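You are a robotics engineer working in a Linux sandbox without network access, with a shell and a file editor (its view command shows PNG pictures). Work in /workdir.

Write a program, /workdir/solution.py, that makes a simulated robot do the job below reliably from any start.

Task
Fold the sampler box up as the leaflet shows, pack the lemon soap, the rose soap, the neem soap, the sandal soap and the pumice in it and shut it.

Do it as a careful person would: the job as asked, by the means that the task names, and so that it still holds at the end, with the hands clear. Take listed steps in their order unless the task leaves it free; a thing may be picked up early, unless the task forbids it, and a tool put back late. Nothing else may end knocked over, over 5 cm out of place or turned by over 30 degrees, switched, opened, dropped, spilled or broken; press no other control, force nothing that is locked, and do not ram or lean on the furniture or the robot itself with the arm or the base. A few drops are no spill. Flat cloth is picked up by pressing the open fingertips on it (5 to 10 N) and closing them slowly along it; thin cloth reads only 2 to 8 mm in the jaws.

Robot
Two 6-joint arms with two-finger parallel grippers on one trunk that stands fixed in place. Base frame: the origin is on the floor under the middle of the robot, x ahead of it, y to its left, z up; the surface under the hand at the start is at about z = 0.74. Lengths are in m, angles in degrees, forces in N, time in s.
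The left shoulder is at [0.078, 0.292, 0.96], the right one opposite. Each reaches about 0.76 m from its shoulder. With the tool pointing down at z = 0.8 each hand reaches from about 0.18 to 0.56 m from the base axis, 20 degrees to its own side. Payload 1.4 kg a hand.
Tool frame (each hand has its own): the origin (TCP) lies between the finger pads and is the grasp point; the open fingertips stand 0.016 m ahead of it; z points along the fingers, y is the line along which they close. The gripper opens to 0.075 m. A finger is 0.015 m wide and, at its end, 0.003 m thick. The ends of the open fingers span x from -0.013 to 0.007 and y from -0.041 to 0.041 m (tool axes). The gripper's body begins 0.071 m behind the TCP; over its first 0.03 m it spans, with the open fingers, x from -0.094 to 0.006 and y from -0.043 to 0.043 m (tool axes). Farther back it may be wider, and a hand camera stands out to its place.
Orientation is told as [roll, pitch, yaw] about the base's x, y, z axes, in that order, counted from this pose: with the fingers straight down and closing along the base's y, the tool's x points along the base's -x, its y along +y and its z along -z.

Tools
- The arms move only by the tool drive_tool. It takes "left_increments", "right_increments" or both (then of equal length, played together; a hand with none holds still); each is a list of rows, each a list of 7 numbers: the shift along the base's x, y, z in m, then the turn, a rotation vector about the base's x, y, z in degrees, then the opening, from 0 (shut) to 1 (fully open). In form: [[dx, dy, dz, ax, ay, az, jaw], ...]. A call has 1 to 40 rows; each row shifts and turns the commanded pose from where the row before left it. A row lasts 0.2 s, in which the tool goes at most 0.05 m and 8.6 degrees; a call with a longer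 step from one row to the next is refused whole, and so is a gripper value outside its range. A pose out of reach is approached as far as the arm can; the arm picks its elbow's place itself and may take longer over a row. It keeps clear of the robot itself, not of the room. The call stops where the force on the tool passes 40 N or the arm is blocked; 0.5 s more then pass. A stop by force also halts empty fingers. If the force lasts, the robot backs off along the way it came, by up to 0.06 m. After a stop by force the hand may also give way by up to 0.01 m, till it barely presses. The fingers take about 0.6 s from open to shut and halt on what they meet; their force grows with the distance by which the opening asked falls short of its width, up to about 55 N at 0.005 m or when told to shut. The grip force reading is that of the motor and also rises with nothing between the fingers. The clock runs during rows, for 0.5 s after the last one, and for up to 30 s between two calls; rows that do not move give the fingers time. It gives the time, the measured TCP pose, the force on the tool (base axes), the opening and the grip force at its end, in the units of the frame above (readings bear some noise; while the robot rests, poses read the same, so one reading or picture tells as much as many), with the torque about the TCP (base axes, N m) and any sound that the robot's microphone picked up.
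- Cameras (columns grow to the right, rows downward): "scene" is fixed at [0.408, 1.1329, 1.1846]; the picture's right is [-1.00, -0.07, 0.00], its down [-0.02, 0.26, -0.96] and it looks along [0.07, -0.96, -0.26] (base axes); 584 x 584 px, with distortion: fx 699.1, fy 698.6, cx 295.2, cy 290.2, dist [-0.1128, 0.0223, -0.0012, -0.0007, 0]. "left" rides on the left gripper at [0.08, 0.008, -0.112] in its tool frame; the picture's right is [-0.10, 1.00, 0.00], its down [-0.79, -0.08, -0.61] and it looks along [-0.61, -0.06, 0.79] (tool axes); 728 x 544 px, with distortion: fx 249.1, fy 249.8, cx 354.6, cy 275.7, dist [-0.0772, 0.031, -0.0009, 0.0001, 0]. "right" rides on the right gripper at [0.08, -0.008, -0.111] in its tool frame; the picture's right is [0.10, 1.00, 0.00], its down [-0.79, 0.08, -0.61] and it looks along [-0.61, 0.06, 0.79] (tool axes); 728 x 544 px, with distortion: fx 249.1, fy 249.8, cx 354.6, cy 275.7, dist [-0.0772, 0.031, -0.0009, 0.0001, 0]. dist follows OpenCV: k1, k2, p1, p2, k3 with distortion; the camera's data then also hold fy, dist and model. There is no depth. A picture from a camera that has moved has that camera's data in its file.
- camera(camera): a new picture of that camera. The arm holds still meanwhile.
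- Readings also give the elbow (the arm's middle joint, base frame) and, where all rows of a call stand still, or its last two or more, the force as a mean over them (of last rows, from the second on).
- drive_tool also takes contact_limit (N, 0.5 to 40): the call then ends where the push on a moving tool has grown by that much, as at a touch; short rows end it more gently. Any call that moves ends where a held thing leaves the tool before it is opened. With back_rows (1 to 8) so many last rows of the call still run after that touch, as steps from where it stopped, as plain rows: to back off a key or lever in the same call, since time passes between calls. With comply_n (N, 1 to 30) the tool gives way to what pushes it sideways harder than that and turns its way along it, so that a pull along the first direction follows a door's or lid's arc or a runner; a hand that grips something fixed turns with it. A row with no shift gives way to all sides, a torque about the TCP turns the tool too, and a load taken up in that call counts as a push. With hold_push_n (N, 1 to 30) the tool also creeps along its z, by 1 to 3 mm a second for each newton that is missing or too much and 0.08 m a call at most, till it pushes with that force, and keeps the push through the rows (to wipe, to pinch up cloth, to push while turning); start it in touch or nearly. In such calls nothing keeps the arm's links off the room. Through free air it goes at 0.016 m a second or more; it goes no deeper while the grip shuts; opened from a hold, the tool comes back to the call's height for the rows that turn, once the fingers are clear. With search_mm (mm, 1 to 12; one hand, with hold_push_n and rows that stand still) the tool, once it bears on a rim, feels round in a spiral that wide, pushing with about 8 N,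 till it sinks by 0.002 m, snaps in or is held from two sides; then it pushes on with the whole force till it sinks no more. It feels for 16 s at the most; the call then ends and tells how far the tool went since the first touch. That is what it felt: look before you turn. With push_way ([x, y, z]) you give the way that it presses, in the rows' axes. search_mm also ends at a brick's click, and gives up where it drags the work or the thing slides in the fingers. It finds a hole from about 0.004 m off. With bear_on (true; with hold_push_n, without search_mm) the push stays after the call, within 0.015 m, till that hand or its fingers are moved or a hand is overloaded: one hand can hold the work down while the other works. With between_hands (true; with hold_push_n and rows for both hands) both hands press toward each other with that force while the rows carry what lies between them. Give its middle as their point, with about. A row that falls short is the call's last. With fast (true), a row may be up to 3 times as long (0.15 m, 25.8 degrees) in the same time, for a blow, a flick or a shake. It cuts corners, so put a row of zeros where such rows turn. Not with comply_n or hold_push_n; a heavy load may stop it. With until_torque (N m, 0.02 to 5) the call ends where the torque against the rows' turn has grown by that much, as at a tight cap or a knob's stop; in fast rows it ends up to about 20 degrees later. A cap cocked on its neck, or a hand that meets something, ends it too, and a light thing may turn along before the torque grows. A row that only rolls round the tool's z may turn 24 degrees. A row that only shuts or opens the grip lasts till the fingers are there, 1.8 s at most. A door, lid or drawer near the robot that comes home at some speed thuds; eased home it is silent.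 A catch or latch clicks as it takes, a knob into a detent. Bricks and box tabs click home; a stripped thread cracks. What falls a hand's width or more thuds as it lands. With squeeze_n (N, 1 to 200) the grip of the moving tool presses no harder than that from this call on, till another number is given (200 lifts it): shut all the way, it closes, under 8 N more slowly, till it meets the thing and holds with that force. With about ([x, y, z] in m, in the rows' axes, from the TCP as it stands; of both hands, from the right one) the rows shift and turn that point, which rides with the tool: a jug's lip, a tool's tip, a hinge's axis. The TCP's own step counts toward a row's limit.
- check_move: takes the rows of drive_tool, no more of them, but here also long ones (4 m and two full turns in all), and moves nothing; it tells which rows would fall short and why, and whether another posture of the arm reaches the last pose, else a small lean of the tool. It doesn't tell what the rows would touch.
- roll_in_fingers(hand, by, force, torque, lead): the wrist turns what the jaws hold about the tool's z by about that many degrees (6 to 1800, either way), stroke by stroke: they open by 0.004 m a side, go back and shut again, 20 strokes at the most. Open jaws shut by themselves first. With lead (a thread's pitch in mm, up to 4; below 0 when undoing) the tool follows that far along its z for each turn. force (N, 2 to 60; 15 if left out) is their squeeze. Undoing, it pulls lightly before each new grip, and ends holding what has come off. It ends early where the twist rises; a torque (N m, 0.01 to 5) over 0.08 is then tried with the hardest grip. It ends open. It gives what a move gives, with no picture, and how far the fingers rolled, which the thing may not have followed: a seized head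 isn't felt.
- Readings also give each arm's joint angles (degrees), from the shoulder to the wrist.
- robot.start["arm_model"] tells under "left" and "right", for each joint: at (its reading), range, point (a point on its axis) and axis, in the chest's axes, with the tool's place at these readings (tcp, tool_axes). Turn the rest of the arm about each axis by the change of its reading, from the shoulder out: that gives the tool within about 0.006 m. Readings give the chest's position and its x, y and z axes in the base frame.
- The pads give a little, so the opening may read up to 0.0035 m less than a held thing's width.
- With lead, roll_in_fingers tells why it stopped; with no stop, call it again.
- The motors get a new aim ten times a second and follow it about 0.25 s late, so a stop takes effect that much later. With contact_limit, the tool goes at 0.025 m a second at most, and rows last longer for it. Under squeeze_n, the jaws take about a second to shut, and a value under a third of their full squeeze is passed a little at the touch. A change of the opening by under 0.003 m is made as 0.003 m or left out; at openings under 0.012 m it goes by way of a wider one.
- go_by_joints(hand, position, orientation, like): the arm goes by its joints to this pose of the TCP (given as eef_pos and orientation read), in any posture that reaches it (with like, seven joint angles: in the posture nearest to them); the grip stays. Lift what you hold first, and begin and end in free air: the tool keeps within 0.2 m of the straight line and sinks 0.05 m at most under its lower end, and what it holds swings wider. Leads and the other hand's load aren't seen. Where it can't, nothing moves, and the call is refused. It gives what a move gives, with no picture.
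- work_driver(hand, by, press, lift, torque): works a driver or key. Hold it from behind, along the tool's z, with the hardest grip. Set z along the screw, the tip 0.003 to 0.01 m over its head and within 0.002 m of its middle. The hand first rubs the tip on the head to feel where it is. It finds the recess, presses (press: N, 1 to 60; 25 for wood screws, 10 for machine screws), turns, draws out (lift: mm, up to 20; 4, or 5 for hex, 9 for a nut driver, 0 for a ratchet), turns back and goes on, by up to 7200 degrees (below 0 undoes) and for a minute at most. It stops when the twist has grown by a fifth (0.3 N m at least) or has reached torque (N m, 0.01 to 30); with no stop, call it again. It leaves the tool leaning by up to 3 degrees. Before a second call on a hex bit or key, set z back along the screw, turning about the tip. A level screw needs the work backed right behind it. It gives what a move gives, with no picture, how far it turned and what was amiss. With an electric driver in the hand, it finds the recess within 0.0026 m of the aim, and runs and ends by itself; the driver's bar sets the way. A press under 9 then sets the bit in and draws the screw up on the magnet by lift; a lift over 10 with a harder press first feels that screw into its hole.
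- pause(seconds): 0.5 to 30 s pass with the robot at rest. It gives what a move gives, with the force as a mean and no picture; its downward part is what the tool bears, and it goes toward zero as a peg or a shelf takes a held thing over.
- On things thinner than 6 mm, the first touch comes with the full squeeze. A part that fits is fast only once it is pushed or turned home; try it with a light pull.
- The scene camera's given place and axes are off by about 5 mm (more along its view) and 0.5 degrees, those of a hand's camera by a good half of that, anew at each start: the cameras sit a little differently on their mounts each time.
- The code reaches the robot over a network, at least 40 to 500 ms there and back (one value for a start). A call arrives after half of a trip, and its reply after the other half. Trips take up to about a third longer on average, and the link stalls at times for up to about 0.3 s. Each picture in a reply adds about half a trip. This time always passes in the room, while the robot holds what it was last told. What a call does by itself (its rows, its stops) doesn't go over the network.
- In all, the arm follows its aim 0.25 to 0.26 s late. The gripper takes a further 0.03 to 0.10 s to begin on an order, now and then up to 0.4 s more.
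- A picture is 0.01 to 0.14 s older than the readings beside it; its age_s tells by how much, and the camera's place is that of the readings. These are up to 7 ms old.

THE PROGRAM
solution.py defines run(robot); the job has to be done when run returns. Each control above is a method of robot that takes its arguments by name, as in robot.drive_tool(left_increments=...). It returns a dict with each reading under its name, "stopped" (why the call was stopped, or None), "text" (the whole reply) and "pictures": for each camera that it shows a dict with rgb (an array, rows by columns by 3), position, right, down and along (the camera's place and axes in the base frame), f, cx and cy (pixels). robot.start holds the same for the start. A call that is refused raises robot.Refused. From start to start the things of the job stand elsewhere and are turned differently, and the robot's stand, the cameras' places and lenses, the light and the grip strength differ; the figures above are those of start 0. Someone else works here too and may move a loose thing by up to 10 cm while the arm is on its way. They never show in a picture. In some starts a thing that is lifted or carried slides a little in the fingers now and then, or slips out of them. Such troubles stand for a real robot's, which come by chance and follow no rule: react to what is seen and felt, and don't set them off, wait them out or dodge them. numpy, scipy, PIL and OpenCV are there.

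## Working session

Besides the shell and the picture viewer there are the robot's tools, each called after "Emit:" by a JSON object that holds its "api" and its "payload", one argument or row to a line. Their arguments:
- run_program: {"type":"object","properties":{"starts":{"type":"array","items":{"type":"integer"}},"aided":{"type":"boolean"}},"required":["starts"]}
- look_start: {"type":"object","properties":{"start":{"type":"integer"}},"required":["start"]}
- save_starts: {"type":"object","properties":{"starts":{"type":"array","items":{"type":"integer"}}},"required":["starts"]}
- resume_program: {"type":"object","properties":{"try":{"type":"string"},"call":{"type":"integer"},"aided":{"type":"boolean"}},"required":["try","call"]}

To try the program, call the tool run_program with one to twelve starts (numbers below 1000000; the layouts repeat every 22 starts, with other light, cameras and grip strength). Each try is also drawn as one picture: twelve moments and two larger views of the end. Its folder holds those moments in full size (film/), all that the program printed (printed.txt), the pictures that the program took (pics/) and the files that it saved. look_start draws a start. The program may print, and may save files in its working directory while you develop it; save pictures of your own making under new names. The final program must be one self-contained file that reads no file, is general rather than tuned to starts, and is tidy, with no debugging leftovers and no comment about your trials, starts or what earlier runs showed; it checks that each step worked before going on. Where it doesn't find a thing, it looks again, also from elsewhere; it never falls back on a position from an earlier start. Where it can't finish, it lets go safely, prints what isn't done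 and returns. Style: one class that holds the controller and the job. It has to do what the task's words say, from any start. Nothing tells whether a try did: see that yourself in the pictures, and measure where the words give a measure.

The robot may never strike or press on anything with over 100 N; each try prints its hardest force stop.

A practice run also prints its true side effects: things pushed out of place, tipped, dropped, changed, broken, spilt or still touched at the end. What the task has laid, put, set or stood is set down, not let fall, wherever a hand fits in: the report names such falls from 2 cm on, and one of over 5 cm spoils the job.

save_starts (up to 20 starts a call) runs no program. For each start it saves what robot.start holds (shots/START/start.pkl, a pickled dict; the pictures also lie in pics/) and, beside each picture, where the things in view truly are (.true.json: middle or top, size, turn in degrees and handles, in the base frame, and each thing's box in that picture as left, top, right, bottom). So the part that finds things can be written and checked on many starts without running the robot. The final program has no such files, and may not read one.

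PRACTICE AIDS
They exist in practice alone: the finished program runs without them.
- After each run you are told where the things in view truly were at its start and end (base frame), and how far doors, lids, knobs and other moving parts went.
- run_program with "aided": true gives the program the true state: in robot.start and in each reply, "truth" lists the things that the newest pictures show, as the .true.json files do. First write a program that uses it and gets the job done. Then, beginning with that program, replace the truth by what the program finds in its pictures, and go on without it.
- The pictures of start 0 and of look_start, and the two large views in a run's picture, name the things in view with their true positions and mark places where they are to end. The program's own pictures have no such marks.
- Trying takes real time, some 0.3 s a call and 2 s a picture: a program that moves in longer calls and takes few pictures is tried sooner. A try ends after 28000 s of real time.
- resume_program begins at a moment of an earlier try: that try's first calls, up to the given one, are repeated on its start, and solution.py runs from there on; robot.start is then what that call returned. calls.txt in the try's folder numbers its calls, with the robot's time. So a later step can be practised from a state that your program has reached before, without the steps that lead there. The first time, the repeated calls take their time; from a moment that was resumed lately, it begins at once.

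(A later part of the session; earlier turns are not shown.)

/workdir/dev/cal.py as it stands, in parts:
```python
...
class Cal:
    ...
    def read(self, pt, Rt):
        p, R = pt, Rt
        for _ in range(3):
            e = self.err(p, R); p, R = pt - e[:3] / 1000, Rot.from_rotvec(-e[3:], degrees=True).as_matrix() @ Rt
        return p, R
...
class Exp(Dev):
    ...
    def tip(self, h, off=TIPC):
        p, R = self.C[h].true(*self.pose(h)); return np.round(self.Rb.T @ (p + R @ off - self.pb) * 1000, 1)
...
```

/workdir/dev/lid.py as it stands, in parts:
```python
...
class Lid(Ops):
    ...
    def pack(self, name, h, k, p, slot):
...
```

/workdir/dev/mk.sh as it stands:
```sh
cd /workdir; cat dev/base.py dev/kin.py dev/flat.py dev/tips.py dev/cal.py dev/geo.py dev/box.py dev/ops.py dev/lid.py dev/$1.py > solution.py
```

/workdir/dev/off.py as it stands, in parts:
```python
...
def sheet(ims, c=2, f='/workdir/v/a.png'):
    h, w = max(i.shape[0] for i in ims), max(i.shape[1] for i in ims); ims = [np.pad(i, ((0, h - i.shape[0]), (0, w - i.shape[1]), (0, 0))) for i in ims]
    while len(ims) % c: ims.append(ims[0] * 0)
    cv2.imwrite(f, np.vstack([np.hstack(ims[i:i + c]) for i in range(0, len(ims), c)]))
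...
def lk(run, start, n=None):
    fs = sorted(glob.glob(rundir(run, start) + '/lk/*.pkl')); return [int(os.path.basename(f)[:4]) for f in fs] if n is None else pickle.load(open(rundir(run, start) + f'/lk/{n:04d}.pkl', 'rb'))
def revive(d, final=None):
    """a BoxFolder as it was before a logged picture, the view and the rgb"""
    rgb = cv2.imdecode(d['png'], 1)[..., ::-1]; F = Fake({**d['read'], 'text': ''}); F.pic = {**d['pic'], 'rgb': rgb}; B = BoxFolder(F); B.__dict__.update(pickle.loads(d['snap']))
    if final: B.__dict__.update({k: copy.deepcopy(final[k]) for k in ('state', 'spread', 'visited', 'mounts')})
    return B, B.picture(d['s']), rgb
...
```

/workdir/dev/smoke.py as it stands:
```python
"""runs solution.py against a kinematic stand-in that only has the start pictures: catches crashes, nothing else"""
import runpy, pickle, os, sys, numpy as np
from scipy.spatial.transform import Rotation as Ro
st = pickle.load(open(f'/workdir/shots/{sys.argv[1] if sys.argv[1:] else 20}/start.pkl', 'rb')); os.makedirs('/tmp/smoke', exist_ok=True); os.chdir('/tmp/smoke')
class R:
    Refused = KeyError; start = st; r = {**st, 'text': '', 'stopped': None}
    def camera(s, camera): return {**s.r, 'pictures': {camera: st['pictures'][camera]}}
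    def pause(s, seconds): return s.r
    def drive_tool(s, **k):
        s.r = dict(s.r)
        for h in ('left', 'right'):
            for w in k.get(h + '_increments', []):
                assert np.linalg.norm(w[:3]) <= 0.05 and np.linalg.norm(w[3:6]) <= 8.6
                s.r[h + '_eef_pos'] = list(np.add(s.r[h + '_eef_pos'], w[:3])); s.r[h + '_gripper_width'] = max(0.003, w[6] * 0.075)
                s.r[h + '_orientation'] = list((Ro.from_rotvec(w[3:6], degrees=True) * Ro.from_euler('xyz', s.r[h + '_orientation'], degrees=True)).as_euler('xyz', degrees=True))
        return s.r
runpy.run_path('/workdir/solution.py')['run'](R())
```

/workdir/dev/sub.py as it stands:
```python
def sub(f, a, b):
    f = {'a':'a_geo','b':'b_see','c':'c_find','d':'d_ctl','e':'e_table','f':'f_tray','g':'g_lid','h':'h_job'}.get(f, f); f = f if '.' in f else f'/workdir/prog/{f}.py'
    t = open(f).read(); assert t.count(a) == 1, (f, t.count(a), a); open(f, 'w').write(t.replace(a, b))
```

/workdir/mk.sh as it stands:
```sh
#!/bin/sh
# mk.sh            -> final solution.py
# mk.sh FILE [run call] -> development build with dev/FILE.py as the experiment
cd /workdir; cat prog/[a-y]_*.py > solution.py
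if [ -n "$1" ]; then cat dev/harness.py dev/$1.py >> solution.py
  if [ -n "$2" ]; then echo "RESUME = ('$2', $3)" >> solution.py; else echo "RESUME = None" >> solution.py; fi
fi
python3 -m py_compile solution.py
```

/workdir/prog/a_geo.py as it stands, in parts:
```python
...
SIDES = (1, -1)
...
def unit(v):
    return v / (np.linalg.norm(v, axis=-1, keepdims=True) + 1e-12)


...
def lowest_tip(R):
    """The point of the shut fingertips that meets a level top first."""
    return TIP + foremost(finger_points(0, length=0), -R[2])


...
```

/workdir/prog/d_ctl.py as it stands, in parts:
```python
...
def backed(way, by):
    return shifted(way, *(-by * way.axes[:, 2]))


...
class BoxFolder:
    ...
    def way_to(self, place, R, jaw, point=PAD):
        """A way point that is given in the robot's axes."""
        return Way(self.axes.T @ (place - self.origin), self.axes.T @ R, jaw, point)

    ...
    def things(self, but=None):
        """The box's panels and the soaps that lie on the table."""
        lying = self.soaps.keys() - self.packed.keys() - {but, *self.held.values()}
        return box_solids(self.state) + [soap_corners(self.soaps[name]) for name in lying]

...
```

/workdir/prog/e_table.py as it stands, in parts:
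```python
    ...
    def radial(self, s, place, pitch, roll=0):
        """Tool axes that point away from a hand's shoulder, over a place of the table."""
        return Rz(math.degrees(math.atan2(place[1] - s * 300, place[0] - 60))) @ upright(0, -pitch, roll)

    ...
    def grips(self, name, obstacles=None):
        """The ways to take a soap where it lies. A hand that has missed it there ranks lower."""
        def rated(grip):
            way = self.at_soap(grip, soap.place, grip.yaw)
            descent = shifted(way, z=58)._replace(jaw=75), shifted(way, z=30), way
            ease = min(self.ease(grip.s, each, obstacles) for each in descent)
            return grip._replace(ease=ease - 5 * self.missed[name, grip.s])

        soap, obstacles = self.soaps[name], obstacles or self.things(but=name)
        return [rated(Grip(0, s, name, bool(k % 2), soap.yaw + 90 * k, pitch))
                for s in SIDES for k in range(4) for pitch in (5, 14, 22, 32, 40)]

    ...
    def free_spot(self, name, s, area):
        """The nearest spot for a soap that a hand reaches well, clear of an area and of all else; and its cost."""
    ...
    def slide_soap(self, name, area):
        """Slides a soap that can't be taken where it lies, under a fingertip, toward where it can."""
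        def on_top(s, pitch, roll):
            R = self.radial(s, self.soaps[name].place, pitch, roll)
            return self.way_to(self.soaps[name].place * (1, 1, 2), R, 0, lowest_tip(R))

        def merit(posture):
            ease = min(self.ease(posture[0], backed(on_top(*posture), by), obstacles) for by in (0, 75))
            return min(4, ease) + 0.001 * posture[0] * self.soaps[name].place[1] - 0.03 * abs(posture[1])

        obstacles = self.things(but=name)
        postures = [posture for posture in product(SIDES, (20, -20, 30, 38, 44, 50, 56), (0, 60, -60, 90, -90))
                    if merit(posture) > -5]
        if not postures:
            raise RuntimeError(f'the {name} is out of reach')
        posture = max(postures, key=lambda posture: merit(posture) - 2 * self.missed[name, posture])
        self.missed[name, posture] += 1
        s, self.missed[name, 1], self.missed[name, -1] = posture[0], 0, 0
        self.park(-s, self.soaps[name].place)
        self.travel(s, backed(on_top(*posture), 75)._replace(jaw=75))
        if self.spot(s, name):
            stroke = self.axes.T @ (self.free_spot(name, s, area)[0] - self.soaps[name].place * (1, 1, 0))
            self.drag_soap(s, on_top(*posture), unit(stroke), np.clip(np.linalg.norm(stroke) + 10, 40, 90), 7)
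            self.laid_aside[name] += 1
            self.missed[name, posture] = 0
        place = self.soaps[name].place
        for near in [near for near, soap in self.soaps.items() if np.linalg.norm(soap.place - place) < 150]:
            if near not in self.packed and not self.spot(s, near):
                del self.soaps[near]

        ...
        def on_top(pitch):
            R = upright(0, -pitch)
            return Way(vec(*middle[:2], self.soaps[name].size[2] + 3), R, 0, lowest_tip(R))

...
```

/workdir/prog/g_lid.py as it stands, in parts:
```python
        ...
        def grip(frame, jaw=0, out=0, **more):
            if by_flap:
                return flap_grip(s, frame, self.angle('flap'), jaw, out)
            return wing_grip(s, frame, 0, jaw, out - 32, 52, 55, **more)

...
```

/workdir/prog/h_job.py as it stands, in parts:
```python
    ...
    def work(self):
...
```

```bash
cd /workdir && python3 - <<'E'
exec(open('/workdir/dev/sub.py').read())
sub('e','''        def on_top(s, pitch, roll):
            R = self.radial(s, self.soaps[name].place, pitch, roll)
            return self.way_to(self.soaps[name].place * (1, 1, 2), R, 0, lowest_tip(R))

        def merit(posture):
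            ease = min(self.ease(posture[0], backed(on_top(*posture), by), obstacles) for by in (0, 75))
            return min(4, ease) + 0.001 * posture[0] * self.soaps[name].place[1] - 0.03 * abs(posture[1])

        obstacles = self.things(but=name)
        postures = [posture for posture in product(SIDES, (20, -20, 30, 38, 44, 50, 56), (0, 60, -60, 90, -90))
                    if merit(posture) > -5]
        if not postures:
            raise RuntimeError(f'the {name} is out of reach')
        posture = max(postures, key=lambda posture: merit(posture) - 2 * self.missed[name, posture])
''','''        def on_top(s, pitch, roll, behind):
            soap = self.soaps[name]
            R, ahead = self.radial(s, soap.place, pitch, roll), unit((spots[s] - soap.place) * (1, 1, 0))
            return self.way_to(soap.place * (1, 1, 2) - behind * min(soap.size[:2]) * ahead, R, 0, lowest_tip(R))

        def merit(s, pitch, roll, behind):
            # A soap that is pressed behind its middle is less apt to tip.
            ease = min(self.ease(s, backed(on_top(s, pitch, roll, behind), by), obstacles) for by in (0, 75))
            return min(6, ease) + 0.001 * s * self.soaps[name].place[1] - 0.03 * abs(pitch) + 10 * behind

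        obstacles, spots = self.things(but=name), {s: self.free_spot(name, s, area)[0] for s in SIDES}
        postures = product(SIDES, (20, -20, 30, 38, 44, 50, 56), (0, 60, -60, 90, -90), (0.2, 0))
        postures = [posture for posture in postures if merit(*posture) > -5]
        if not postures:
            raise RuntimeError(f'the {name} is out of reach')
        posture = max(postures, key=lambda posture: merit(*posture) - 2 * self.missed[name, posture])
''')
sub('e','''            stroke = self.axes.T @ (self.free_spot(name, s, area)[0] - self.soaps[name].place * (1, 1, 0))
''','''            stroke = self.axes.T @ (spots[s] - self.soaps[name].place * (1, 1, 0))
''')
sub('e','''        """The ways to take a soap where it lies. A hand that has missed it there ranks lower."""''',
'''        """The ways to take a soap. A hand that has missed it ranks lower; on its end it is too tall to pack."""''')
sub('e','''ease=ease - 5 * self.missed[name, grip.s])''','''ease=ease - 5 * self.missed[name, grip.s] - 20 * (soap.size[2] > 40))''')
E
grep -n "def unit" -A3 prog/a_geo.py; sh mk.sh x10 117_start80 38 && python3 dev/smoke.py | tail -3; cat dev/mc.py | head -60
```

```text
59:def unit(v):
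60-    return v / (np.linalg.norm(v, axis=-1, keepdims=True) + 1e-12)
61-
62-
Trouble while trying to make room: the fingers missed the pumice
Trouble while trying to make room: the fingers missed the pumice
Not done: make room; fold the left side up; fold the right side up; fold the left back ear in; fold the right back ear in; fold the left front ear in; fold the right front ear in; crease the front wall; lock the front wall; fold the lid; pack the soaps and the pumice; shut the lid; press the lid home
"""logic-only Monte Carlo of make room + packing"""
exec(open('/workdir/dev/off.py').read())
from multiprocessing import Pool
class Sim(BoxFolder):
    def park(s,*a): pass
    def jutting(s): return []
    def travel(s,*a): pass
    def move(s,*a,**k): pass
    def rise(s,*a): pass
    def spot(s,h,name,*o):
        if getattr(s,'stroke',None) is not None and s.stroke[0]==name:
            s.stroke[2]+=1
            if s.stroke[2]==2: s.soaps[name].place=s.soaps[name].place+s.stroke[1]; s.stroke=None
        return s.soaps[name]
    def slide_soap(s,name,area):
        s.log.append('slide '+name[:4]); orig=s.free_spot
        def fs(n,h,a):
            r=orig(n,h,a); st=r[0]-s.soaps[n].place*(1,1,0); s.stroke[1]=unit(st)*(np.clip(np.linalg.norm(st)+10,40,90)-10); return r
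        s.free_spot=fs; s.stroke=[name,0,0]
        try: BoxFolder.slide_soap(s,name,area)
        finally: del s.free_spot
    def pick(s,g): return True
    def put(s,g,way,in_box=False):
        soap=s.soaps[g.name]; p=s.origin+s.axes@way.place; R=s.axes@way.axes; yaw=math.degrees(math.atan2(R[1,1],R[0,1]))-90
        e=s.ease(g.s,way,s.things(but=g.name)); was=soap.place
        soap.place=vec(*(p[:2]+s.rng.normal(0,1.5,2)),9); soap.yaw=wrap(yaw+90*g.by_ends,180)
        if in_box:
            u,v,_=way.place; s.packed[g.name]=min(set(SLOTS)-set(s.packed.values()),key=lambda sl:math.dist(sl[:2],(u,v))); s.log.append(g.name[:4].upper())
        else: s.log.append(f'{g.name[:4]}:{HAND[g.s][0]}{was[0]:.0f},{was[1]:.0f}>{p[0]:.0f},{p[1]:.0f},{soap.yaw:.0f}'+(f'!e{e:.0f}' if e<0 else ''))
def sources():
    out={}
    for d in sorted(glob.glob('/workdir/runs/*_start*')):
        n=int(os.path.basename(d)[:3]); st=int(d.split('start')[1])
        if n<92: continue
        for f in sorted(glob.glob(d+'/ck/*.pkl'),key=lambda f:int(os.path.basename(f)[:-4]))[:3]:
            if int(os.path.basename(f)[:-4])>80: continue
            try: c=pickle.load(open(f,'rb'))
            except Exception: continue
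            if c.get('work_y') is not None and len(c['soaps'])==5 and not c['laid_aside']: out[st%22]=f; break
    return out
def trial(a):
    lay,f,seed=a; c=pickle.load(open(f,'rb')); B=Sim(Fake(c['reading']))
    B.__dict__.update({k:c[k] for k in ('state','spread','visited','soaps','clutter','near_edge','left_edge','origin','axes')}); B.rng=rng=np.random.default_rng(seed*100+lay); B.log=[]
    B.work_y=min(np.arange(-95,96,10.0),key=B.trouble_at) if seed==0 else c['work_y']; B.far=1 if B.work_y<0 else -1
    def nudge():
        names=[n for n in B.soaps if n not in B.packed]; n=names[rng.integers(len(names))]; others=distance_to(footprint(B.things(but=n)))
        for _ in range(50):
            p=B.soaps[n].place+Rz(rng.uniform(0,360))[:,0]*rng.uniform(40,100)
            if lookup(others,p)>38 and lookup(B.clutter,p)>34 and lookup(B.on_table(),p)>35:
                B.soaps[n].place=p; B.soaps[n].yaw=wrap(B.soaps[n].yaw+rng.uniform(-40,40),180); B.log.append(f'({n[:4]} to {p[0]:.0f},{p[1]:.0f})'); return
    try:
        if seed%3==1: nudge()
        for k in range(21):
            if not B.ill_placed(): break
            B.clear_way()
        else: return lay,seed,'ROOM',B.log
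        B.log.append('|'); x=B.stage_x('lid',B.work_y)
        B.state[:20]=np.r_[x+rng.uniform(-25,15),B.work_y+rng.uniform(-15,15),0,0,0,rng.uniform(-6,6),90,81,99,rng.uniform(33,45),rng.uniform(12,32),58,90,90,90,100,90,90,90,100]; B.reframe(); B.locked=True
        B.log.append(f'box {B.state[0]:.0f},{B.state[1]:.0f}')
        if seed%3==2: nudge()
```

Emit:
{"api": "resume_program", "payload": {
  "try": "117_start80",
  "call": 38,
  "aided": true
}}

```text
start 80: the program ran to its end; ended at 1246 s after 529 calls; force stops 0; side effects: none; picture: runs/118_start80/film.png
truly, at the start (base frame, m): sampler box middle [0.453, -0.155, 0.741], turned -100.0 degrees; lemon soap middle [0.709, 0.011, 0.749], turned 147.0 degrees; sampler box inside top [0.454, -0.155, 0.743], turned -100.0 degrees; rose soap middle [0.427, -0.352, 0.749], turned 37.0 degrees; neem soap middle [0.569, 0.017, 0.749], turned -59.0 degrees; sandal soap middle [0.524, -0.386, 0.749], turned 147.0 degrees; pumice middle [0.384, 0.109, 0.749], turned 50.0 degrees; sampler box right front ear middle [0.345, -0.244, 0.741], turned to -0.0 degrees (shut 90.0, open 0.0); sampler box wall top middle [0.337, -0.135, 0.741], turned to -0.0 degrees (shut 90.0, open 0.0); sampler box inner wall middle [0.31, -0.13, 0.741], turned to -0.0 degrees (shut 90.0, open 0.0); sampler box right side middle [0.435, -0.259, 0.741], turned to -0.0 degrees (shut 90.0, open 0.0); sampler box front wall middle [0.365, -0.139, 0.741], turned to -0.0 degrees (shut 90.0, open 0.0); sampler box right back ear middle [0.522, -0.274, 0.741], turned to 0.0 degrees (shut 90.0, open 0.0); sampler box left front ear middle [0.382, -0.035, 0.741], turned to -0.0 degrees (shut 90.0, open 0.0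); sampler box back wall middle [0.541, -0.17, 0.741], turned to -0.0 degrees (shut 90.0, open 0.0); sampler box left side middle [0.471, -0.05, 0.741], turned to -0.0 degrees (shut 90.0, open 0.0)
truly, at the end (base frame, m): sampler box left side middle [0.345, -0.008, 0.766], turned to 89.4 degrees (shut 90.0, open 0.0); sampler box left lid wing middle [0.35, -0.016, 0.773], turned to 100.1 degrees (shut 90.0, open 0.0); sampler box right side middle [0.351, -0.171, 0.766], turned to 90.7 degrees (shut 90.0, open 0.0); sampler box right lid wing middle [0.355, -0.164, 0.773], turned to 100.3 degrees (shut 90.0, open 0.0); red tray middle [0.402, -0.58, 0.754], turned -90.0 degrees; sampler box left back ear middle [0.408, -0.034, 0.766], turned to 89.4 degrees (shut 90.0, open 0.0); sampler box wall top middle [0.287, -0.092, 0.791], turned to 81.1 degrees (shut 90.0, open 0.0); sampler box lid flap middle [0.295, -0.092, 0.772], turned to 87.6 degrees (shut 90.0, open 0.0); sampler box lid middle [0.355, -0.09, 0.791], turned to 92.0 degrees (shut 90.0, open 0.0); sampler box inner wall middle [0.29, -0.092, 0.767], turned to 97.9 degrees (shut 90.0, open 0.0); sampler box front wall middle [0.283, -0.092, 0.766], turned to 89.5 degrees (shut 90.0, open 0.0); sampler box back wall middle [0.414, -0.088, 0.766], turned to 87.4 degrees (shut 90.0, open 0.0); bristle head middle [0.565, -0.525, 0.758], turned -90.0 degrees; drain grid middle [0.635, -0.445, 0.748], turned -90.0 degrees; drip dish middle [0.575, -0.63, 0.756], turned -90.0 degrees; soap chamber middle [0.655, -0.54, 0.759], turned -90.0 degrees
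truly, parts that move: sampler box right front ear turns from 90 (shut) to 0 (open) degrees: -0 at the start, -44.4 to 151.1 on the way, 89.6 at the end; sampler box wall top turns from 90 (shut) to 0 (open) degrees: -0 at the start, -0 to 97.6 on the way, 81.1 at the end; sampler box inner wall turns from 90 (shut) to 0 (open) degrees: -0 at the start, -0 to 110.3 on the way, 97.9 at the end; sampler box right side turns from 90 (shut) to 0 (open) degrees: -0 at the start, -0 to 150.7 on the way, 90.7 at the end; sampler box front wall turns from 90 (shut) to 0 (open) degrees: -0 at the start, -0.1 to 90 on the way, 89.5 at the end; sampler box right back ear turns from 90 (shut) to 0 (open) degrees: 0 at the start, -44.3 to 154.4 on the way, 89.5 at the end; sampler box left front ear turns from 90 (shut) to 0 (open) degrees: -0 at the start, -41.8 to 154.1 on the way, 89.6 at the end; sampler box back wall turns from 90 (shut) to 0 (open) degrees: -0 at the start, -0.7 to 90.6 on the way, 87.4 at the end
```

```bash
cd /workdir && grep "slide_soap\|TROUBLE\|TIGHT\|=====" runs/118_start80/log.txt | cut -c1-170 | head -60; cat > dev/x11.py <<'E'
def experiment(D):
    D.work()
experiment.stop = 'fold the'
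E
sh mk.sh x11 117_start80 46 && python3 dev/smoke.py | tail -1
```

```text
#38 t58 ===== make room [453,-155,-10 e+2,-10,-0.5]
#39 t64 park:6<slide_soap:20 l@-243,403,129 w74.5 F-0,-1,0 [453,-155,-10] 
#40 t68 slide_soap:21<shift_soap:10 r@178,178,66 w74.9 F-0,-0,0 [453,-155,-10] 
#41 t68 slide_soap:22<shift_soap:10 SPOT lemon soap box 91/99 m0.94 [714.  -2.] -34 h18 true [709.  11.   9.] -33  [453,-155,-10 e+3,-9,-0.5]
#42 t70 drag_soap:3<slide_soap:24 r@174,178,64 w0.0 g42 F0,-0,1 [453,-155,-10] 
#43 t72 drag_soap:4<slide_soap:24 r@231,213,35 w0.0 g41 F-4,-4,1 [453,-155,-10] 
#44 t78 drag_soap:5<slide_soap:24 r@174,140,19 w0.0 g42 F2,-0,-2 [453,-155,-10] 
#45 t79 drag_soap:7<slide_soap:24 r@126,108,67 w74.5 F1,0,-1 [453,-155,-10] 
#46 t79 slide_soap:29<shift_soap:10 SPOT lemon soap box 87/89 m0.94 [715.  -1.] -34 h18 true [709.  11.   9.] -33  [453,-155,-10 e+3,-9,-0.5]
#46 t79 ===== make room [453,-155,-10 e+3,-9,-0.5]
#47 t85 park:6<slide_soap:20 r@-134,-242,136 w74.5 F1,-1,0 [453,-155,-10] 
#48 t91 slide_soap:21<shift_soap:10 l@176,220,69 w74.5 F-1,1,1 [453,-155,-10] 
#49 t91 slide_soap:22<shift_soap:10 SPOT lemon soap box 37/38 m0.90 [712.  -3.] -30 h18 true [709.  11.   9.] -33  [453,-155,-10 e+2,-9,-0.5]
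#50 t93 drag_soap:3<slide_soap:24 l@176,217,68 w0.0 g40 F-0,0,0 [453,-155,-10] 
#51 t95 drag_soap:4<slide_soap:24 l@230,203,34 w0.0 g40 F-5,0,1 [453,-155,-10] 
#52 t100 drag_soap:5<slide_soap:24 l@141,221,18 w0.0 g40 F-1,-0,0 [453,-155,-10] 
#53 t102 drag_soap:7<slide_soap:24 l@87,234,67 w74.9 F2,-1,-2 [453,-155,-10] 
#54 t102 slide_soap:29<shift_soap:10 SPOT lemon soap box 70/70 m0.91 [711.  -2.] -28 h18 true [708.  11.   9.] -33  [453,-155,-10 e+2,-9,-0.5]
#54 t102 ===== make room [453,-155,-10 e+2,-9,-0.5]
#55 t110 park:6<slide_soap:20 l@-244,402,130 w74.9 F1,-0,-1 [453,-155,-10] 
#56 t114 slide_soap:21<shift_soap:10 r@181,180,70 w74.5 F1,0,0 [453,-155,-10] 
#57 t114 slide_soap:22<shift_soap:10 SPOT lemon soap box 84/98 m0.95 [713.  -1.] -34 h18 true [708.  11.   9.] -33  [453,-155,-10 e+2,-9,-0.5]
#58 t116 drag_soap:3<slide_soap:24 r@181,180,69 w0.0 g42 F1,0,0 [453,-155,-10] 
#59 t118 drag_soap:4<slide_soap:24 r@228,214,35 w0.0 g41 F-4,-4,1 [453,-155,-10] 
#60 t124 drag_soap:5<slide_soap:24 r@172,142,19 w0.0 g42 F-1,-0,-1 [453,-155,-10] 
#61 t125 drag_soap:7<slide_soap:24 r@127,110,66 w74.5 F2,0,-1 [453,-155,-10] 
#62 t125 slide_soap:29<shift_soap:10 SPOT lemon soap box 90/92 m0.94 [713.  -2.] -33 h18 true [708.  10.   9.] -33  [453,-155,-10 e+2,-9,-0.5]
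#62 t125 ===== make room [453,-155,-10 e+2,-9,-0.5]
#63 t129 slide_soap:21<shift_soap:10 r@183,179,70 w74.5 F-1,-1,0 [453,-155,-10] 
#64 t129 slide_soap:22<shift_soap:10 SPOT lemon soap box 94/98 m0.94 [712.  -1.] -33 h18 true [708.  10.   9.] -33  [453,-155,-10 e+3,-9,-0.5]
#65 t131 drag_soap:3<slide_soap:24 r@182,178,67 w0.0 g40 F0,-1,-0 [453,-155,-10] 
#66 t133 drag_soap:4<slide_soap:24 r@228,214,37 w0.0 g39 F-3,-3,1 [453,-155,-10] 
#67 t139 drag_soap:5<slide_soap:24 r@170,141,19 w0.0 g39 F-0,-0,-0 [453,-155,-10] 
#68 t140 drag_soap:7<slide_soap:24 r@123,108,68 w74.9 F2,2,-1 [453,-155,-10] 
#69 t140 slide_soap:29<shift_soap:10 SPOT lemon soap box 91/95 m0.95 [713.  -1.] -33 h18 true [708.  10.   9.] -33  [453,-155,-10 e+3,-9,-0.5]
#69 t140 ===== make room [453,-155,-10 e+3,-9,-0.5]
#70 t150 slide_soap:21<shift_soap:10 r@181,181,71 w74.9 F-1,-1,1 [453,-155,-10] 
#71 t150 slide_soap:22<shift_soap:10 SPOT lemon soap box 64/65 m0.92 [712.  -3.] -32 h18 true [708.  10.   9.] -33  [453,-155,-10 e+3,-9,-0.5]
#72 t152 drag_soap:3<slide_soap:24 r@176,185,68 w0.0 g36 F-0,-0,1 [453,-155,-10] 
#73 t153 drag_soap:4<slide_soap:24 r@227,213,36 w0.0 g36 F-3,-3,1 [453,-155,-10] 
#74 t159 drag_soap:5<slide_soap:24 r@171,141,18 w0.0 g36 F1,0,-1 [453,-155,-10] 
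#75 t160 drag_soap:7<slide_soap:24 r@125,107,67 w74.5 F2,2,-1 [453,-155,-10] 
#76 t160 slide_soap:29<shift_soap:10 SPOT lemon soap box 137/137 m0.92 [711.  -5.] -30 h18 true [707.   9.   9.] -33  [453,-155,-10 e+3,-10,-0.5]
#76 t160 ===== fold the left side up [453,-155,-10 e+3,-10,-0.5]
#111 t260 ===== fold the right side up [378,-90,0 e+4,-8,-0.5] sl89 fl-19 bl-19
#142 t342 ===== fold the left back ear in [372,-90,1 e+3,-8,-0.2] sl89 fl-19 bl-19 sr89 fr-22 br-22
#163 t389 ===== fold the right back ear in [373,-90,1 e+2,-10,-0.8] sl89 fl-19 bl92 sr89 fr-22 br-22
#183 t436 ===== fold the left front ear in [373,-91,1 e+3,-8,-0.9] sl89 fl-19 bl92 sr88 fr-22 br91
#204 t482 ===== fold the right front ear in [371,-95,3 e+4,-8,-0.6] sl88 fl91 bl92 sr88 fr-22 br91
#224 t529 ===== crease the front wall [370,-93,2 e+3,-9,-0.9] sl88 fl91 bl92 sr89 fr88 br91
#237 t563 ===== lock the front wall [396,-87,1 e+3,-9,-1.0] F22 sl88 fl90 bl92 sr90(93) fr87 br91
#271 t632 ===== fold the lid [398,-87,0 e+5,-8,-0.4]
#346 t799 ===== pack the soaps and the pumice [358,-92,-1 e+4,-10,-0.9] B42 L14~ P58~ wl101~ wr101
#359 t821 ===== pack the soaps and the pumice [358,-92,-1 e+3,-8,-0.8] B42(39) L14 P58~ wl101 wr101~
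#373 t848 ===== pack the soaps and the pumice [357,-94,-1 e+5,-9,-0.2] B42(39) L14 P58~ wl101~ wr101
#387 t875 ===== pack the soaps and the pumice [357,-94,-1 e+6,-9,-0.3] B42(39) L14 P58~ wl101~ wr101~
#394 t891 put:4<pack_next:23 TIGHT 15 15 15 15 15 15 15 15 15 14 12 8
#396 t894 put:8<pack_next:23 TIGHT 8 4
#401 t901 ===== pack the soaps and the pumice [357,-94,-1 e+7,-9,-0.4] B42 L14 P58~ wl101 wr101~
#402 t910 slide_soap:21<shift_soap:10 l@296,123,70 w74.9 F-1,1,1 [357,-94,-1] B42 L14 P58 wl101 wr101 
Not done: make room; fold the left side up; fold the right side up; fold the left back ear in; fold the right back ear in; fold the left front ear in; fold the right front ear in; crease the front wall; lock the front wall; fold the lid; pack the soaps and the pumice; shut the lid; press the lid home
```

Emit:
{"api": "resume_program", "payload": {
  "try": "117_start80",
  "call": 46,
  "aided": true
}}

```text
start 80: the program ran to its end; ended at 158 s after 35 calls; force stops 0; side effects: none; picture: runs/119_start80/film.png
truly, at the start (base frame, m): sampler box middle [0.453, -0.155, 0.741], turned -100.0 degrees; lemon soap middle [0.709, 0.011, 0.749], turned 147.0 degrees; sampler box inside top [0.454, -0.155, 0.743], turned -100.0 degrees; rose soap middle [0.427, -0.352, 0.749], turned 37.0 degrees; neem soap middle [0.569, 0.017, 0.749], turned -59.0 degrees; sandal soap middle [0.524, -0.386, 0.749], turned 147.0 degrees; pumice middle [0.384, 0.109, 0.749], turned 50.0 degrees; sampler box right front ear middle [0.345, -0.244, 0.741], turned to -0.0 degrees (shut 90.0, open 0.0); sampler box wall top middle [0.337, -0.135, 0.741], turned to -0.0 degrees (shut 90.0, open 0.0); sampler box inner wall middle [0.31, -0.13, 0.741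], turned to -0.0 degrees (shut 90.0, open 0.0); sampler box right side middle [0.435, -0.259, 0.741], turned to -0.0 degrees (shut 90.0, open 0.0); sampler box front wall middle [0.365, -0.139, 0.741], turned to -0.0 degrees (shut 90.0, open 0.0); sampler box right back ear middle [0.522, -0.274, 0.741], turned to 0.0 degrees (shut 90.0, open 0.0); sampler box left front ear middle [0.382, -0.035, 0.741], turned to -0.0 degrees (shut 90.0, open 0.0); sampler box back wall middle [0.541, -0.17, 0.741], turned to -0.0 degrees (shut 90.0, open 0.0); sampler box left side middle [0.471, -0.05, 0.741], turned to -0.0 degrees (shut 90.0, open 0.0)
truly, at the end (base frame, m): sampler box middle [0.356, -0.266, 0.742], turned -108.0 degrees; lemon soap middle [0.517, -0.178, 0.749], turned 133.0 degrees; sampler box inside top [0.357, -0.266, 0.743], turned -108.0 degrees; rose soap middle [0.387, -0.438, 0.749], turned 72.0 degrees; neem soap middle [0.439, 0.159, 0.749], turned 0.0 degrees; sandal soap middle [0.49, -0.45, 0.749], turned 162.0 degrees; pumice middle [0.384, 0.109, 0.749], turned 50.0 degrees; sampler box left back ear middle [0.472, -0.191, 0.742], turned to 0.0 degrees (shut 90.0, open 0.0); sampler box left lid wing middle [0.552, -0.228, 0.742], turned to 0.0 degrees (shut 90.0, open 0.0); sampler box left side middle [0.388, -0.164, 0.742], turned to 0.0 degrees (shut 90.0, open 0.0); sampler box back wall middle [0.441, -0.292, 0.742], turned to 0.0 degrees (shut 90.0, open 0.0); sampler box lid middle [0.521, -0.318, 0.741], turned to 0.0 degrees (shut 90.0, open 0.0); sampler box lid flap middle [0.597, -0.342, 0.741], turned to 0.0 degrees (shut 90.0, open 0.0); sampler box left front ear middle [0.302, -0.137, 0.742], turned to 0.0 degrees (shut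 90.0, open 0.0); sampler box right back ear middle [0.408, -0.393, 0.742], turned to 0.0 degrees (shut 90.0, open 0.0); sampler box right lid wing middle [0.495, -0.409, 0.741], turned to 0.0 degrees (shut 90.0, open 0.0)
truly, parts that move: sampler box right front ear turns from 90 (shut) to 0 (open) degrees: -0 at the start, -0 to -0 on the way, -0 at the end; sampler box wall top turns from 90 (shut) to 0 (open) degrees: -0 at the start, -0 to -0 on the way, -0 at the end; sampler box inner wall turns from 90 (shut) to 0 (open) degrees: -0 at the start, -0 to -0 on the way, -0 at the end; sampler box right side turns from 90 (shut) to 0 (open) degrees: -0 at the start, -0 to -0 on the way, -0 at the end; sampler box front wall turns from 90 (shut) to 0 (open) degrees: -0 at the start, -0 to -0 on the way, 0 at the end; sampler box right back ear turns from 90 (shut) to 0 (open) degrees: 0 at the start, 0 to 0 on the way, 0 at the end; sampler box left front ear turns from 90 (shut) to 0 (open) degrees: -0 at the start, -0 to -0 on the way, 0 at the end; sampler box back wall turns from 90 (shut) to 0 (open) degrees: -0 at the start, -0 to -0 on the way, 0 at the end
```

```bash
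cd /workdir && sed -n '/^#401 /,/^#470 /p' runs/118_start80/log.txt | grep "slide_soap\|TROUBLE\|TIGHT\|=====\|SPOT" | cut -c1-150 | head -50; echo; cut -c1-150 runs/119_start80/log.txt; cat > /tmp/q5.py <<'E'
exec(open('/workdir/dev/off.py').read())
ims=[]
for r,n in ((117,27),(118,41),(118,49),(117,58)):
    d=lk(r,80,n); B,v,rgb=revive(d); ims.append(np.ascontiguousarray(rgb[...,::-1]))
sheet(ims,2)
E
python3 /tmp/q5.py
```

```text
#401 t901 put:17<pack_next:23 SPOT pumice box 174/187 m0.85 [338. -71.] 89 h18 true [330. -63.  12.] 89 (-27, 33, True) [357,-94,-1 e+7,-9,-0.4] B42 L
#401 t901 ===== pack the soaps and the pumice [357,-94,-1 e+7,-9,-0.4] B42 L14 P58~ wl101 wr101~
#402 t910 slide_soap:21<shift_soap:10 l@296,123,70 w74.9 F-1,1,1 [357,-94,-1] B42 L14 P58 wl101 wr101 
#403 t910 slide_soap:22<shift_soap:10 SPOT lemon soap box 74/74 m0.88 [713.  -2.] -36 h18 true [707.   9.   9.] -33  [357,-94,-1 e+7,-9,-0.4] B42 L14 
#404 t912 drag_soap:3<slide_soap:24 l@296,123,69 w0.0 g40 F2,-0,-1 [357,-94,-1] B42 L14 P58 wl101 wr101 
#405 t914 drag_soap:4<slide_soap:24 l@354,105,36 w0.0 g40 F-4,2,0 [357,-94,-1] B42 L14 P58 wl101 
#406 t919 drag_soap:5<slide_soap:24 l@268,141,18 w0.0 g40 F-0,-1,-1 [357,-94,-1] B42 L14 P58 wl101 wr101 
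#407 t921 drag_soap:7<slide_soap:24 l@217,162,66 w74.9 F1,-1,0 [357,-94,-1] B42 L14 P58 wl101 wr101 
#408 t921 slide_soap:29<shift_soap:10 SPOT lemon soap box 26/26 m0.89 [711.  -4.] -36 h18 true [705.  10.   9.] -33  [357,-94,-1 e+7,-9,-0.4] B42 L14 
#408 t921 ===== pack the soaps and the pumice [357,-94,-1 e+7,-9,-0.4] B42 L14 P58 wl101 wr101
#409 t924 slide_soap:21<shift_soap:10 l@298,123,69 w74.9 F-1,1,1 [357,-94,-1] B42 L14 P58 wl101 wr101 
#410 t924 slide_soap:22<shift_soap:10 SPOT lemon soap box 78/78 m0.88 [712.  -1.] -36 h18 true [705.  10.   9.] -33  [357,-94,-1 e+7,-9,-0.4] B42 L14 
#411 t927 drag_soap:3<slide_soap:24 l@297,125,67 w0.0 g42 F1,-1,-0 [357,-94,-1] B42 L14 P58 wl101 wr101 
#412 t928 drag_soap:4<slide_soap:24 l@351,105,36 w0.0 g42 F-4,2,1 [357,-94,-1] B42 L14 P58 wl101 
#413 t934 drag_soap:5<slide_soap:24 l@267,142,17 w0.0 g41 F-1,-1,-1 [357,-94,-1] B42 L14 P58 wl101 wr101 
#414 t936 drag_soap:7<slide_soap:24 l@214,164,65 w74.9 F2,-1,-1 [357,-94,-1] B42 L14 P58 wl101 wr101 
#415 t936 slide_soap:29<shift_soap:10 SPOT lemon soap box 24/24 m0.89 [709.  -2.] -36 h18 true [704.  11.   9.] -33  [357,-94,-1 e+7,-9,-0.4] B42 L14 
#415 t936 ===== pack the soaps and the pumice [357,-94,-1 e+7,-9,-0.4] B42 L14 P58 wl101 wr101
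#416 t939 slide_soap:21<shift_soap:10 l@295,126,70 w74.9 F-2,1,-0 [357,-94,-1] B42 L14 P58 wl101 wr101 
#417 t939 slide_soap:22<shift_soap:10 SPOT lemon soap box 63/63 m0.88 [710.  -0.] -36 h18 true [704.  11.   9.] -33  [357,-94,-1 e+7,-9,-0.4] B42 L14 
#418 t941 drag_soap:3<slide_soap:24 l@294,127,69 w0.0 g42 F-0,-1,0 [357,-94,-1] B42 L14 P58 wl101 wr101 
#419 t943 drag_soap:4<slide_soap:24 l@349,106,36 w0.0 g41 F-5,1,2 [357,-94,-1] B42 L14 P58 wl101 
#420 t948 drag_soap:5<slide_soap:24 l@265,140,19 w0.0 g42 F-0,1,0 [357,-94,-1] B42 L14 P58 wl101 wr101 
#421 t950 drag_soap:7<slide_soap:24 l@213,164,66 w74.5 F2,-1,-1 [357,-94,-1] B42 L14 P58 wl101 wr101 
#422 t950 slide_soap:29<shift_soap:10 SPOT lemon soap box 24/24 m0.89 [708.  -0.] -36 h18 true [702.  11.   9.] -33  [357,-94,-1 e+7,-9,-0.4] B42 L14 
#422 t950 ===== pack the soaps and the pumice [357,-94,-1 e+7,-9,-0.4] B42 L14 P58 wl101 wr101
#423 t954 slide_soap:21<shift_soap:10 l@295,127,68 w74.5 F-1,1,1 [357,-94,-1] B42 L14 P58 wl101 wr101 
#424 t954 slide_soap:22<shift_soap:10 SPOT lemon soap box 75/75 m0.87 [709.   1.] -36 h18 true [702.  11.   9.] -33  [357,-94,-1 e+7,-9,-0.4] B42 L14 
#425 t956 drag_soap:3<slide_soap:24 l@295,128,68 w0.0 g42 F-2,-0,0 [357,-94,-1] B42 L14 P58 wl101 wr101 
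#426 t958 drag_soap:4<slide_soap:24 l@348,106,36 w0.0 g42 F-4,1,1 [357,-94,-1] B42 L14 P58 wl101 
#427 t963 drag_soap:5<slide_soap:24 l@262,142,18 w0.0 g42 F-0,0,-1 [357,-94,-1] B42 L14 P58 wl101 wr101 
#428 t965 drag_soap:7<slide_soap:24 l@211,164,68 w74.5 F1,0,0 [357,-94,-1] B42 L14 P58 wl101 wr101 
#429 t965 slide_soap:29<shift_soap:10 SPOT lemon soap box 25/25 m0.89 [707.  -1.] -36 h18 true [702.  11.   9.] -33  [357,-94,-1 e+7,-9,-0.4] B42 L14 
#429 t965 ===== pack the soaps and the pumice [357,-94,-1 e+7,-9,-0.4] B42 L14 P58 wl101 wr101
#430 t968 slide_soap:21<shift_soap:10 l@292,127,73 w74.5 F-1,1,1 [357,-94,-1] B42 L14 P58 wl101 wr101 
#431 t969 slide_soap:21<shift_soap:10 l@295,130,66 w74.5 F-3,3,1 [357,-94,-1] B42 L14 P58 wl101 wr101 
#432 t969 slide_soap:22<shift_soap:10 SPOT lemon soap box 75/75 m0.88 [709.   2.] -36 h18 true [702.  11.   9.] -33  [357,-94,-1 e+7,-9,-0.4] B42 L14 
#433 t971 drag_soap:3<slide_soap:24 l@295,130,66 w0.0 g42 F0,-1,1 [357,-94,-1] B42 L14 P58 wl101 wr101 
#434 t973 drag_soap:4<slide_soap:24 l@351,109,32 w0.0 g42 F-4,1,1 [357,-94,-1] B42 L14 P58 wl101 
#435 t978 drag_soap:5<slide_soap:24 l@266,144,13 w0.0 g42 F1,-0,-1 [357,-94,-1] B42 L14 P58 wl101 wr101 
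#436 t980 drag_soap:7<slide_soap:24 l@214,166,63 w74.9 F1,0,-1 [357,-94,-1] B42 L14 P58 wl101 wr101 
#437 t980 slide_soap:29<shift_soap:10 SPOT lemon soap box 24/24 m0.89 [707.  -1.] -36 h18 true [702.  11.   9.] -33  [357,-94,-1 e+7,-9,-0.4] B42 L14 
#437 t980 ===== pack the soaps and the pumice [357,-94,-1 e+7,-9,-0.4] B42 L14 P58 wl101 wr101
#438 t984 slide_soap:21<shift_soap:10 l@295,127,66 w74.9 F1,0,0 [357,-94,-1] B42 L14 P58 wl101 wr101 
#439 t984 slide_soap:22<shift_soap:10 SPOT lemon soap box 76/76 m0.88 [709.   0.] -36 h18 true [702.  11.   9.] -33  [357,-94,-1 e+7,-9,-0.4] B42 L14 
#440 t986 drag_soap:3<slide_soap:24 l@295,128,64 w0.0 g42 F-0,-1,1 [357,-94,-1] B42 L14 P58 wl101 wr101 
#441 t987 drag_soap:4<slide_soap:24 l@350,107,32 w0.0 g41 F-3,3,1 [357,-94,-1] B42 L14 P58 wl101 
#442 t993 drag_soap:5<slide_soap:24 l@265,142,12 w0.0 g41 F-0,1,-1 [357,-94,-1] B42 L14 P58 wl101 wr101 
#443 t995 drag_soap:7<slide_soap:24 l@214,166,62 w74.5 F1,-1,-1 [357,-94,-1] B42 L14 P58 wl101 wr101 
#444 t995 slide_soap:29<shift_soap:10 SPOT lemon soap box 25/25 m0.89 [708.  -1.] -36 h18 true [701.  12.   9.] -33  [357,-94,-1 e+7,-9,-0.4] B42 L14 

#46 t80 ===== make room [453,-155,-10 e+3,-9,-0.5]
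#47 t80 seek:3<find_soaps:3 SPOT lemon soap box 208/208 None true [696. -10.  17.] -33  [453,-155,-10 e+3,-9,-0.5]
#48 t84 park:6<hover:7 r@-135,-243,134 w74.5 F0,-0,-1 [453,-155,-10] 
#49 t88 hover:8<<genexpr>:0 l@-62,310,111 w74.5 F-2,0,0 [453,-155,-10] 
#50 t88 <genexpr>:0<seek:5 SPOT lemon soap box 132/132 m0.93 [700. -23.] -33 h34 true [696. -10.  17.] -33  [453,-155,-10 e+2,-9,-0.5]
#51 t93 park:6<slide_soap:20 l@-239,383,129 w74.5 F-0,-1,-0 [453,-155,-10] 
#52 t97 slide_soap:21<shift_soap:10 r@174,158,90 w74.5 F0,-0,0 [453,-155,-10] 
#53 t97 slide_soap:22<shift_soap:10 SPOT lemon soap box 118/120 m0.93 [699. -23.] -33 h34 true [696. -10.  17.] -33  [453,-155,-10 e+3,-9,-0.5]
#54 t99 drag_soap:3<slide_soap:24 r@172,158,87 w0.0 g41 F0,2,-1 [453,-155,-10] 
#55 t100 drag_soap:4<slide_soap:24 r@218,188,50 w0.0 g41 F-3,-3,-0 [453,-155,-10] 
#56 t106 drag_soap:5<slide_soap:24 r@161,115,33 w0.0 g40 F1,1,0 [453,-155,-10] 
#57 t108 drag_soap:7<slide_soap:24 r@119,86,88 w74.9 F2,1,-1 [453,-155,-10] 
#58 t108 slide_soap:29<shift_soap:10 SPOT lemon soap box 118/119 m0.98 [696. -30.] -45 h18 true [691. -18.   9.] -44  [453,-155,-10 e+3,-9,-0.5]
#58 t108 ===== make room [453,-155,-10 e+3,-9,-0.5]
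#59 t112 slide_soap:21<shift_soap:10 r@175,153,73 w74.9 F-1,-1,-0 [453,-155,-10] 
#60 t112 slide_soap:22<shift_soap:10 SPOT lemon soap box 114/117 m0.98 [695. -29.] -44 h18 true [691. -18.   9.] -44  [453,-155,-10 e+3,-9,-0.5]
#61 t114 drag_soap:3<slide_soap:24 r@175,152,73 w0.0 g39 F-0,-1,0 [453,-155,-10] 
#62 t116 drag_soap:4<slide_soap:24 r@217,183,34 w0.0 g39 F-3,-2,0 [453,-155,-10] 
#63 t122 drag_soap:5<slide_soap:24 r@159,112,19 w0.0 g40 F-0,0,-0 [446,-169,-18] 
#64 t123 drag_soap:7<slide_soap:24 r@117,83,70 w74.5 F1,1,0 [446,-169,-18] 
#65 t123 slide_soap:29<shift_soap:10 SPOT lemon soap box 4/94 m0.98 [634. -88.] -45 h18 true [630. -77.   9.] -44  [446,-169,-18 e+10,+5,+7.5]
#65 t123 ===== make room [446,-169,-18 e+10,+5,+7.5]
#66 t127 park:6<slide_soap:20 l@-228,319,130 w74.5 F-1,1,-0 [446,-169,-18] 
#67 t131 slide_soap:21<shift_soap:10 r@138,97,87 w74.5 F-2,-1,0 [446,-169,-18] 
#68 t131 slide_soap:22<shift_soap:10 SPOT lemon soap box 12/124 m0.97 [638. -90.] -45 h18 true [630. -77.   9.] -44  [446,-169,-18 e+10,+5,+7.5]
#69 t134 drag_soap:3<slide_soap:24 r@138,97,87 w0.0 g39 F-2,-1,0 [446,-169,-18] 
#70 t135 drag_soap:4<slide_soap:24 r@176,114,36 w0.0 g39 F-3,-1,1 [446,-169,-18] 
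#71 t140 drag_soap:5<slide_soap:24 r@119,47,22 w0.0 g39 F2,1,1 [411,-207,-21] 
#72 t141 drag_soap:7<slide_soap:24 r@85,25,83 w74.9 F2,1,-1 [411,-207,-21] 
#73 t141 slide_soap:29<shift_soap:10 SPOT lemon soap box 5/182 m0.97 [ 585. -141.] -49 h18 true [ 578. -128.    9.] -46  [411,-207,-21 e+45,+43,+10.5]
#73 t141 ===== make room [411,-207,-21 e+45,+43,+10.5]
#74 t145 park:6<slide_soap:20 l@-218,266,130 w74.5 F-1,0,0 [411,-207,-21] 
#75 t147 slide_soap:21<shift_soap:10 r@111,42,90 w74.9 F-2,-1,-0 [411,-207,-21] 
#76 t147 slide_soap:22<shift_soap:10 SPOT lemon soap box 3/176 m0.98 [ 583. -140.] -48 h18 true [ 578. -128.    9.] -46  [411,-207,-21 e+45,+43,+10.5]
#77 t150 drag_soap:3<slide_soap:24 r@110,42,90 w0.0 g36 F-0,-1,0 [411,-207,-21] 
#78 t151 drag_soap:4<slide_soap:24 r@130,53,34 w0.0 g36 F-3,-2,1 [411,-207,-21] 
#79 t156 drag_soap:5<slide_soap:24 r@73,-12,20 w0.0 g36 F-0,-2,1 [356,-266,-18] 
#80 t157 drag_soap:7<slide_soap:24 r@49,-24,88 w74.9 F2,1,0 [356,-266,-18] 
#81 t157 slide_soap:29<shift_soap:10 SPOT lemon soap box 2/184 m0.98 [ 523. -191.] -48 h18 true [ 517. -178.    9.] -47  [356,-266,-18 e+100,+102,+7.5
#81 t157 END [356,-266,-18 e+100,+102,+7.5]
```

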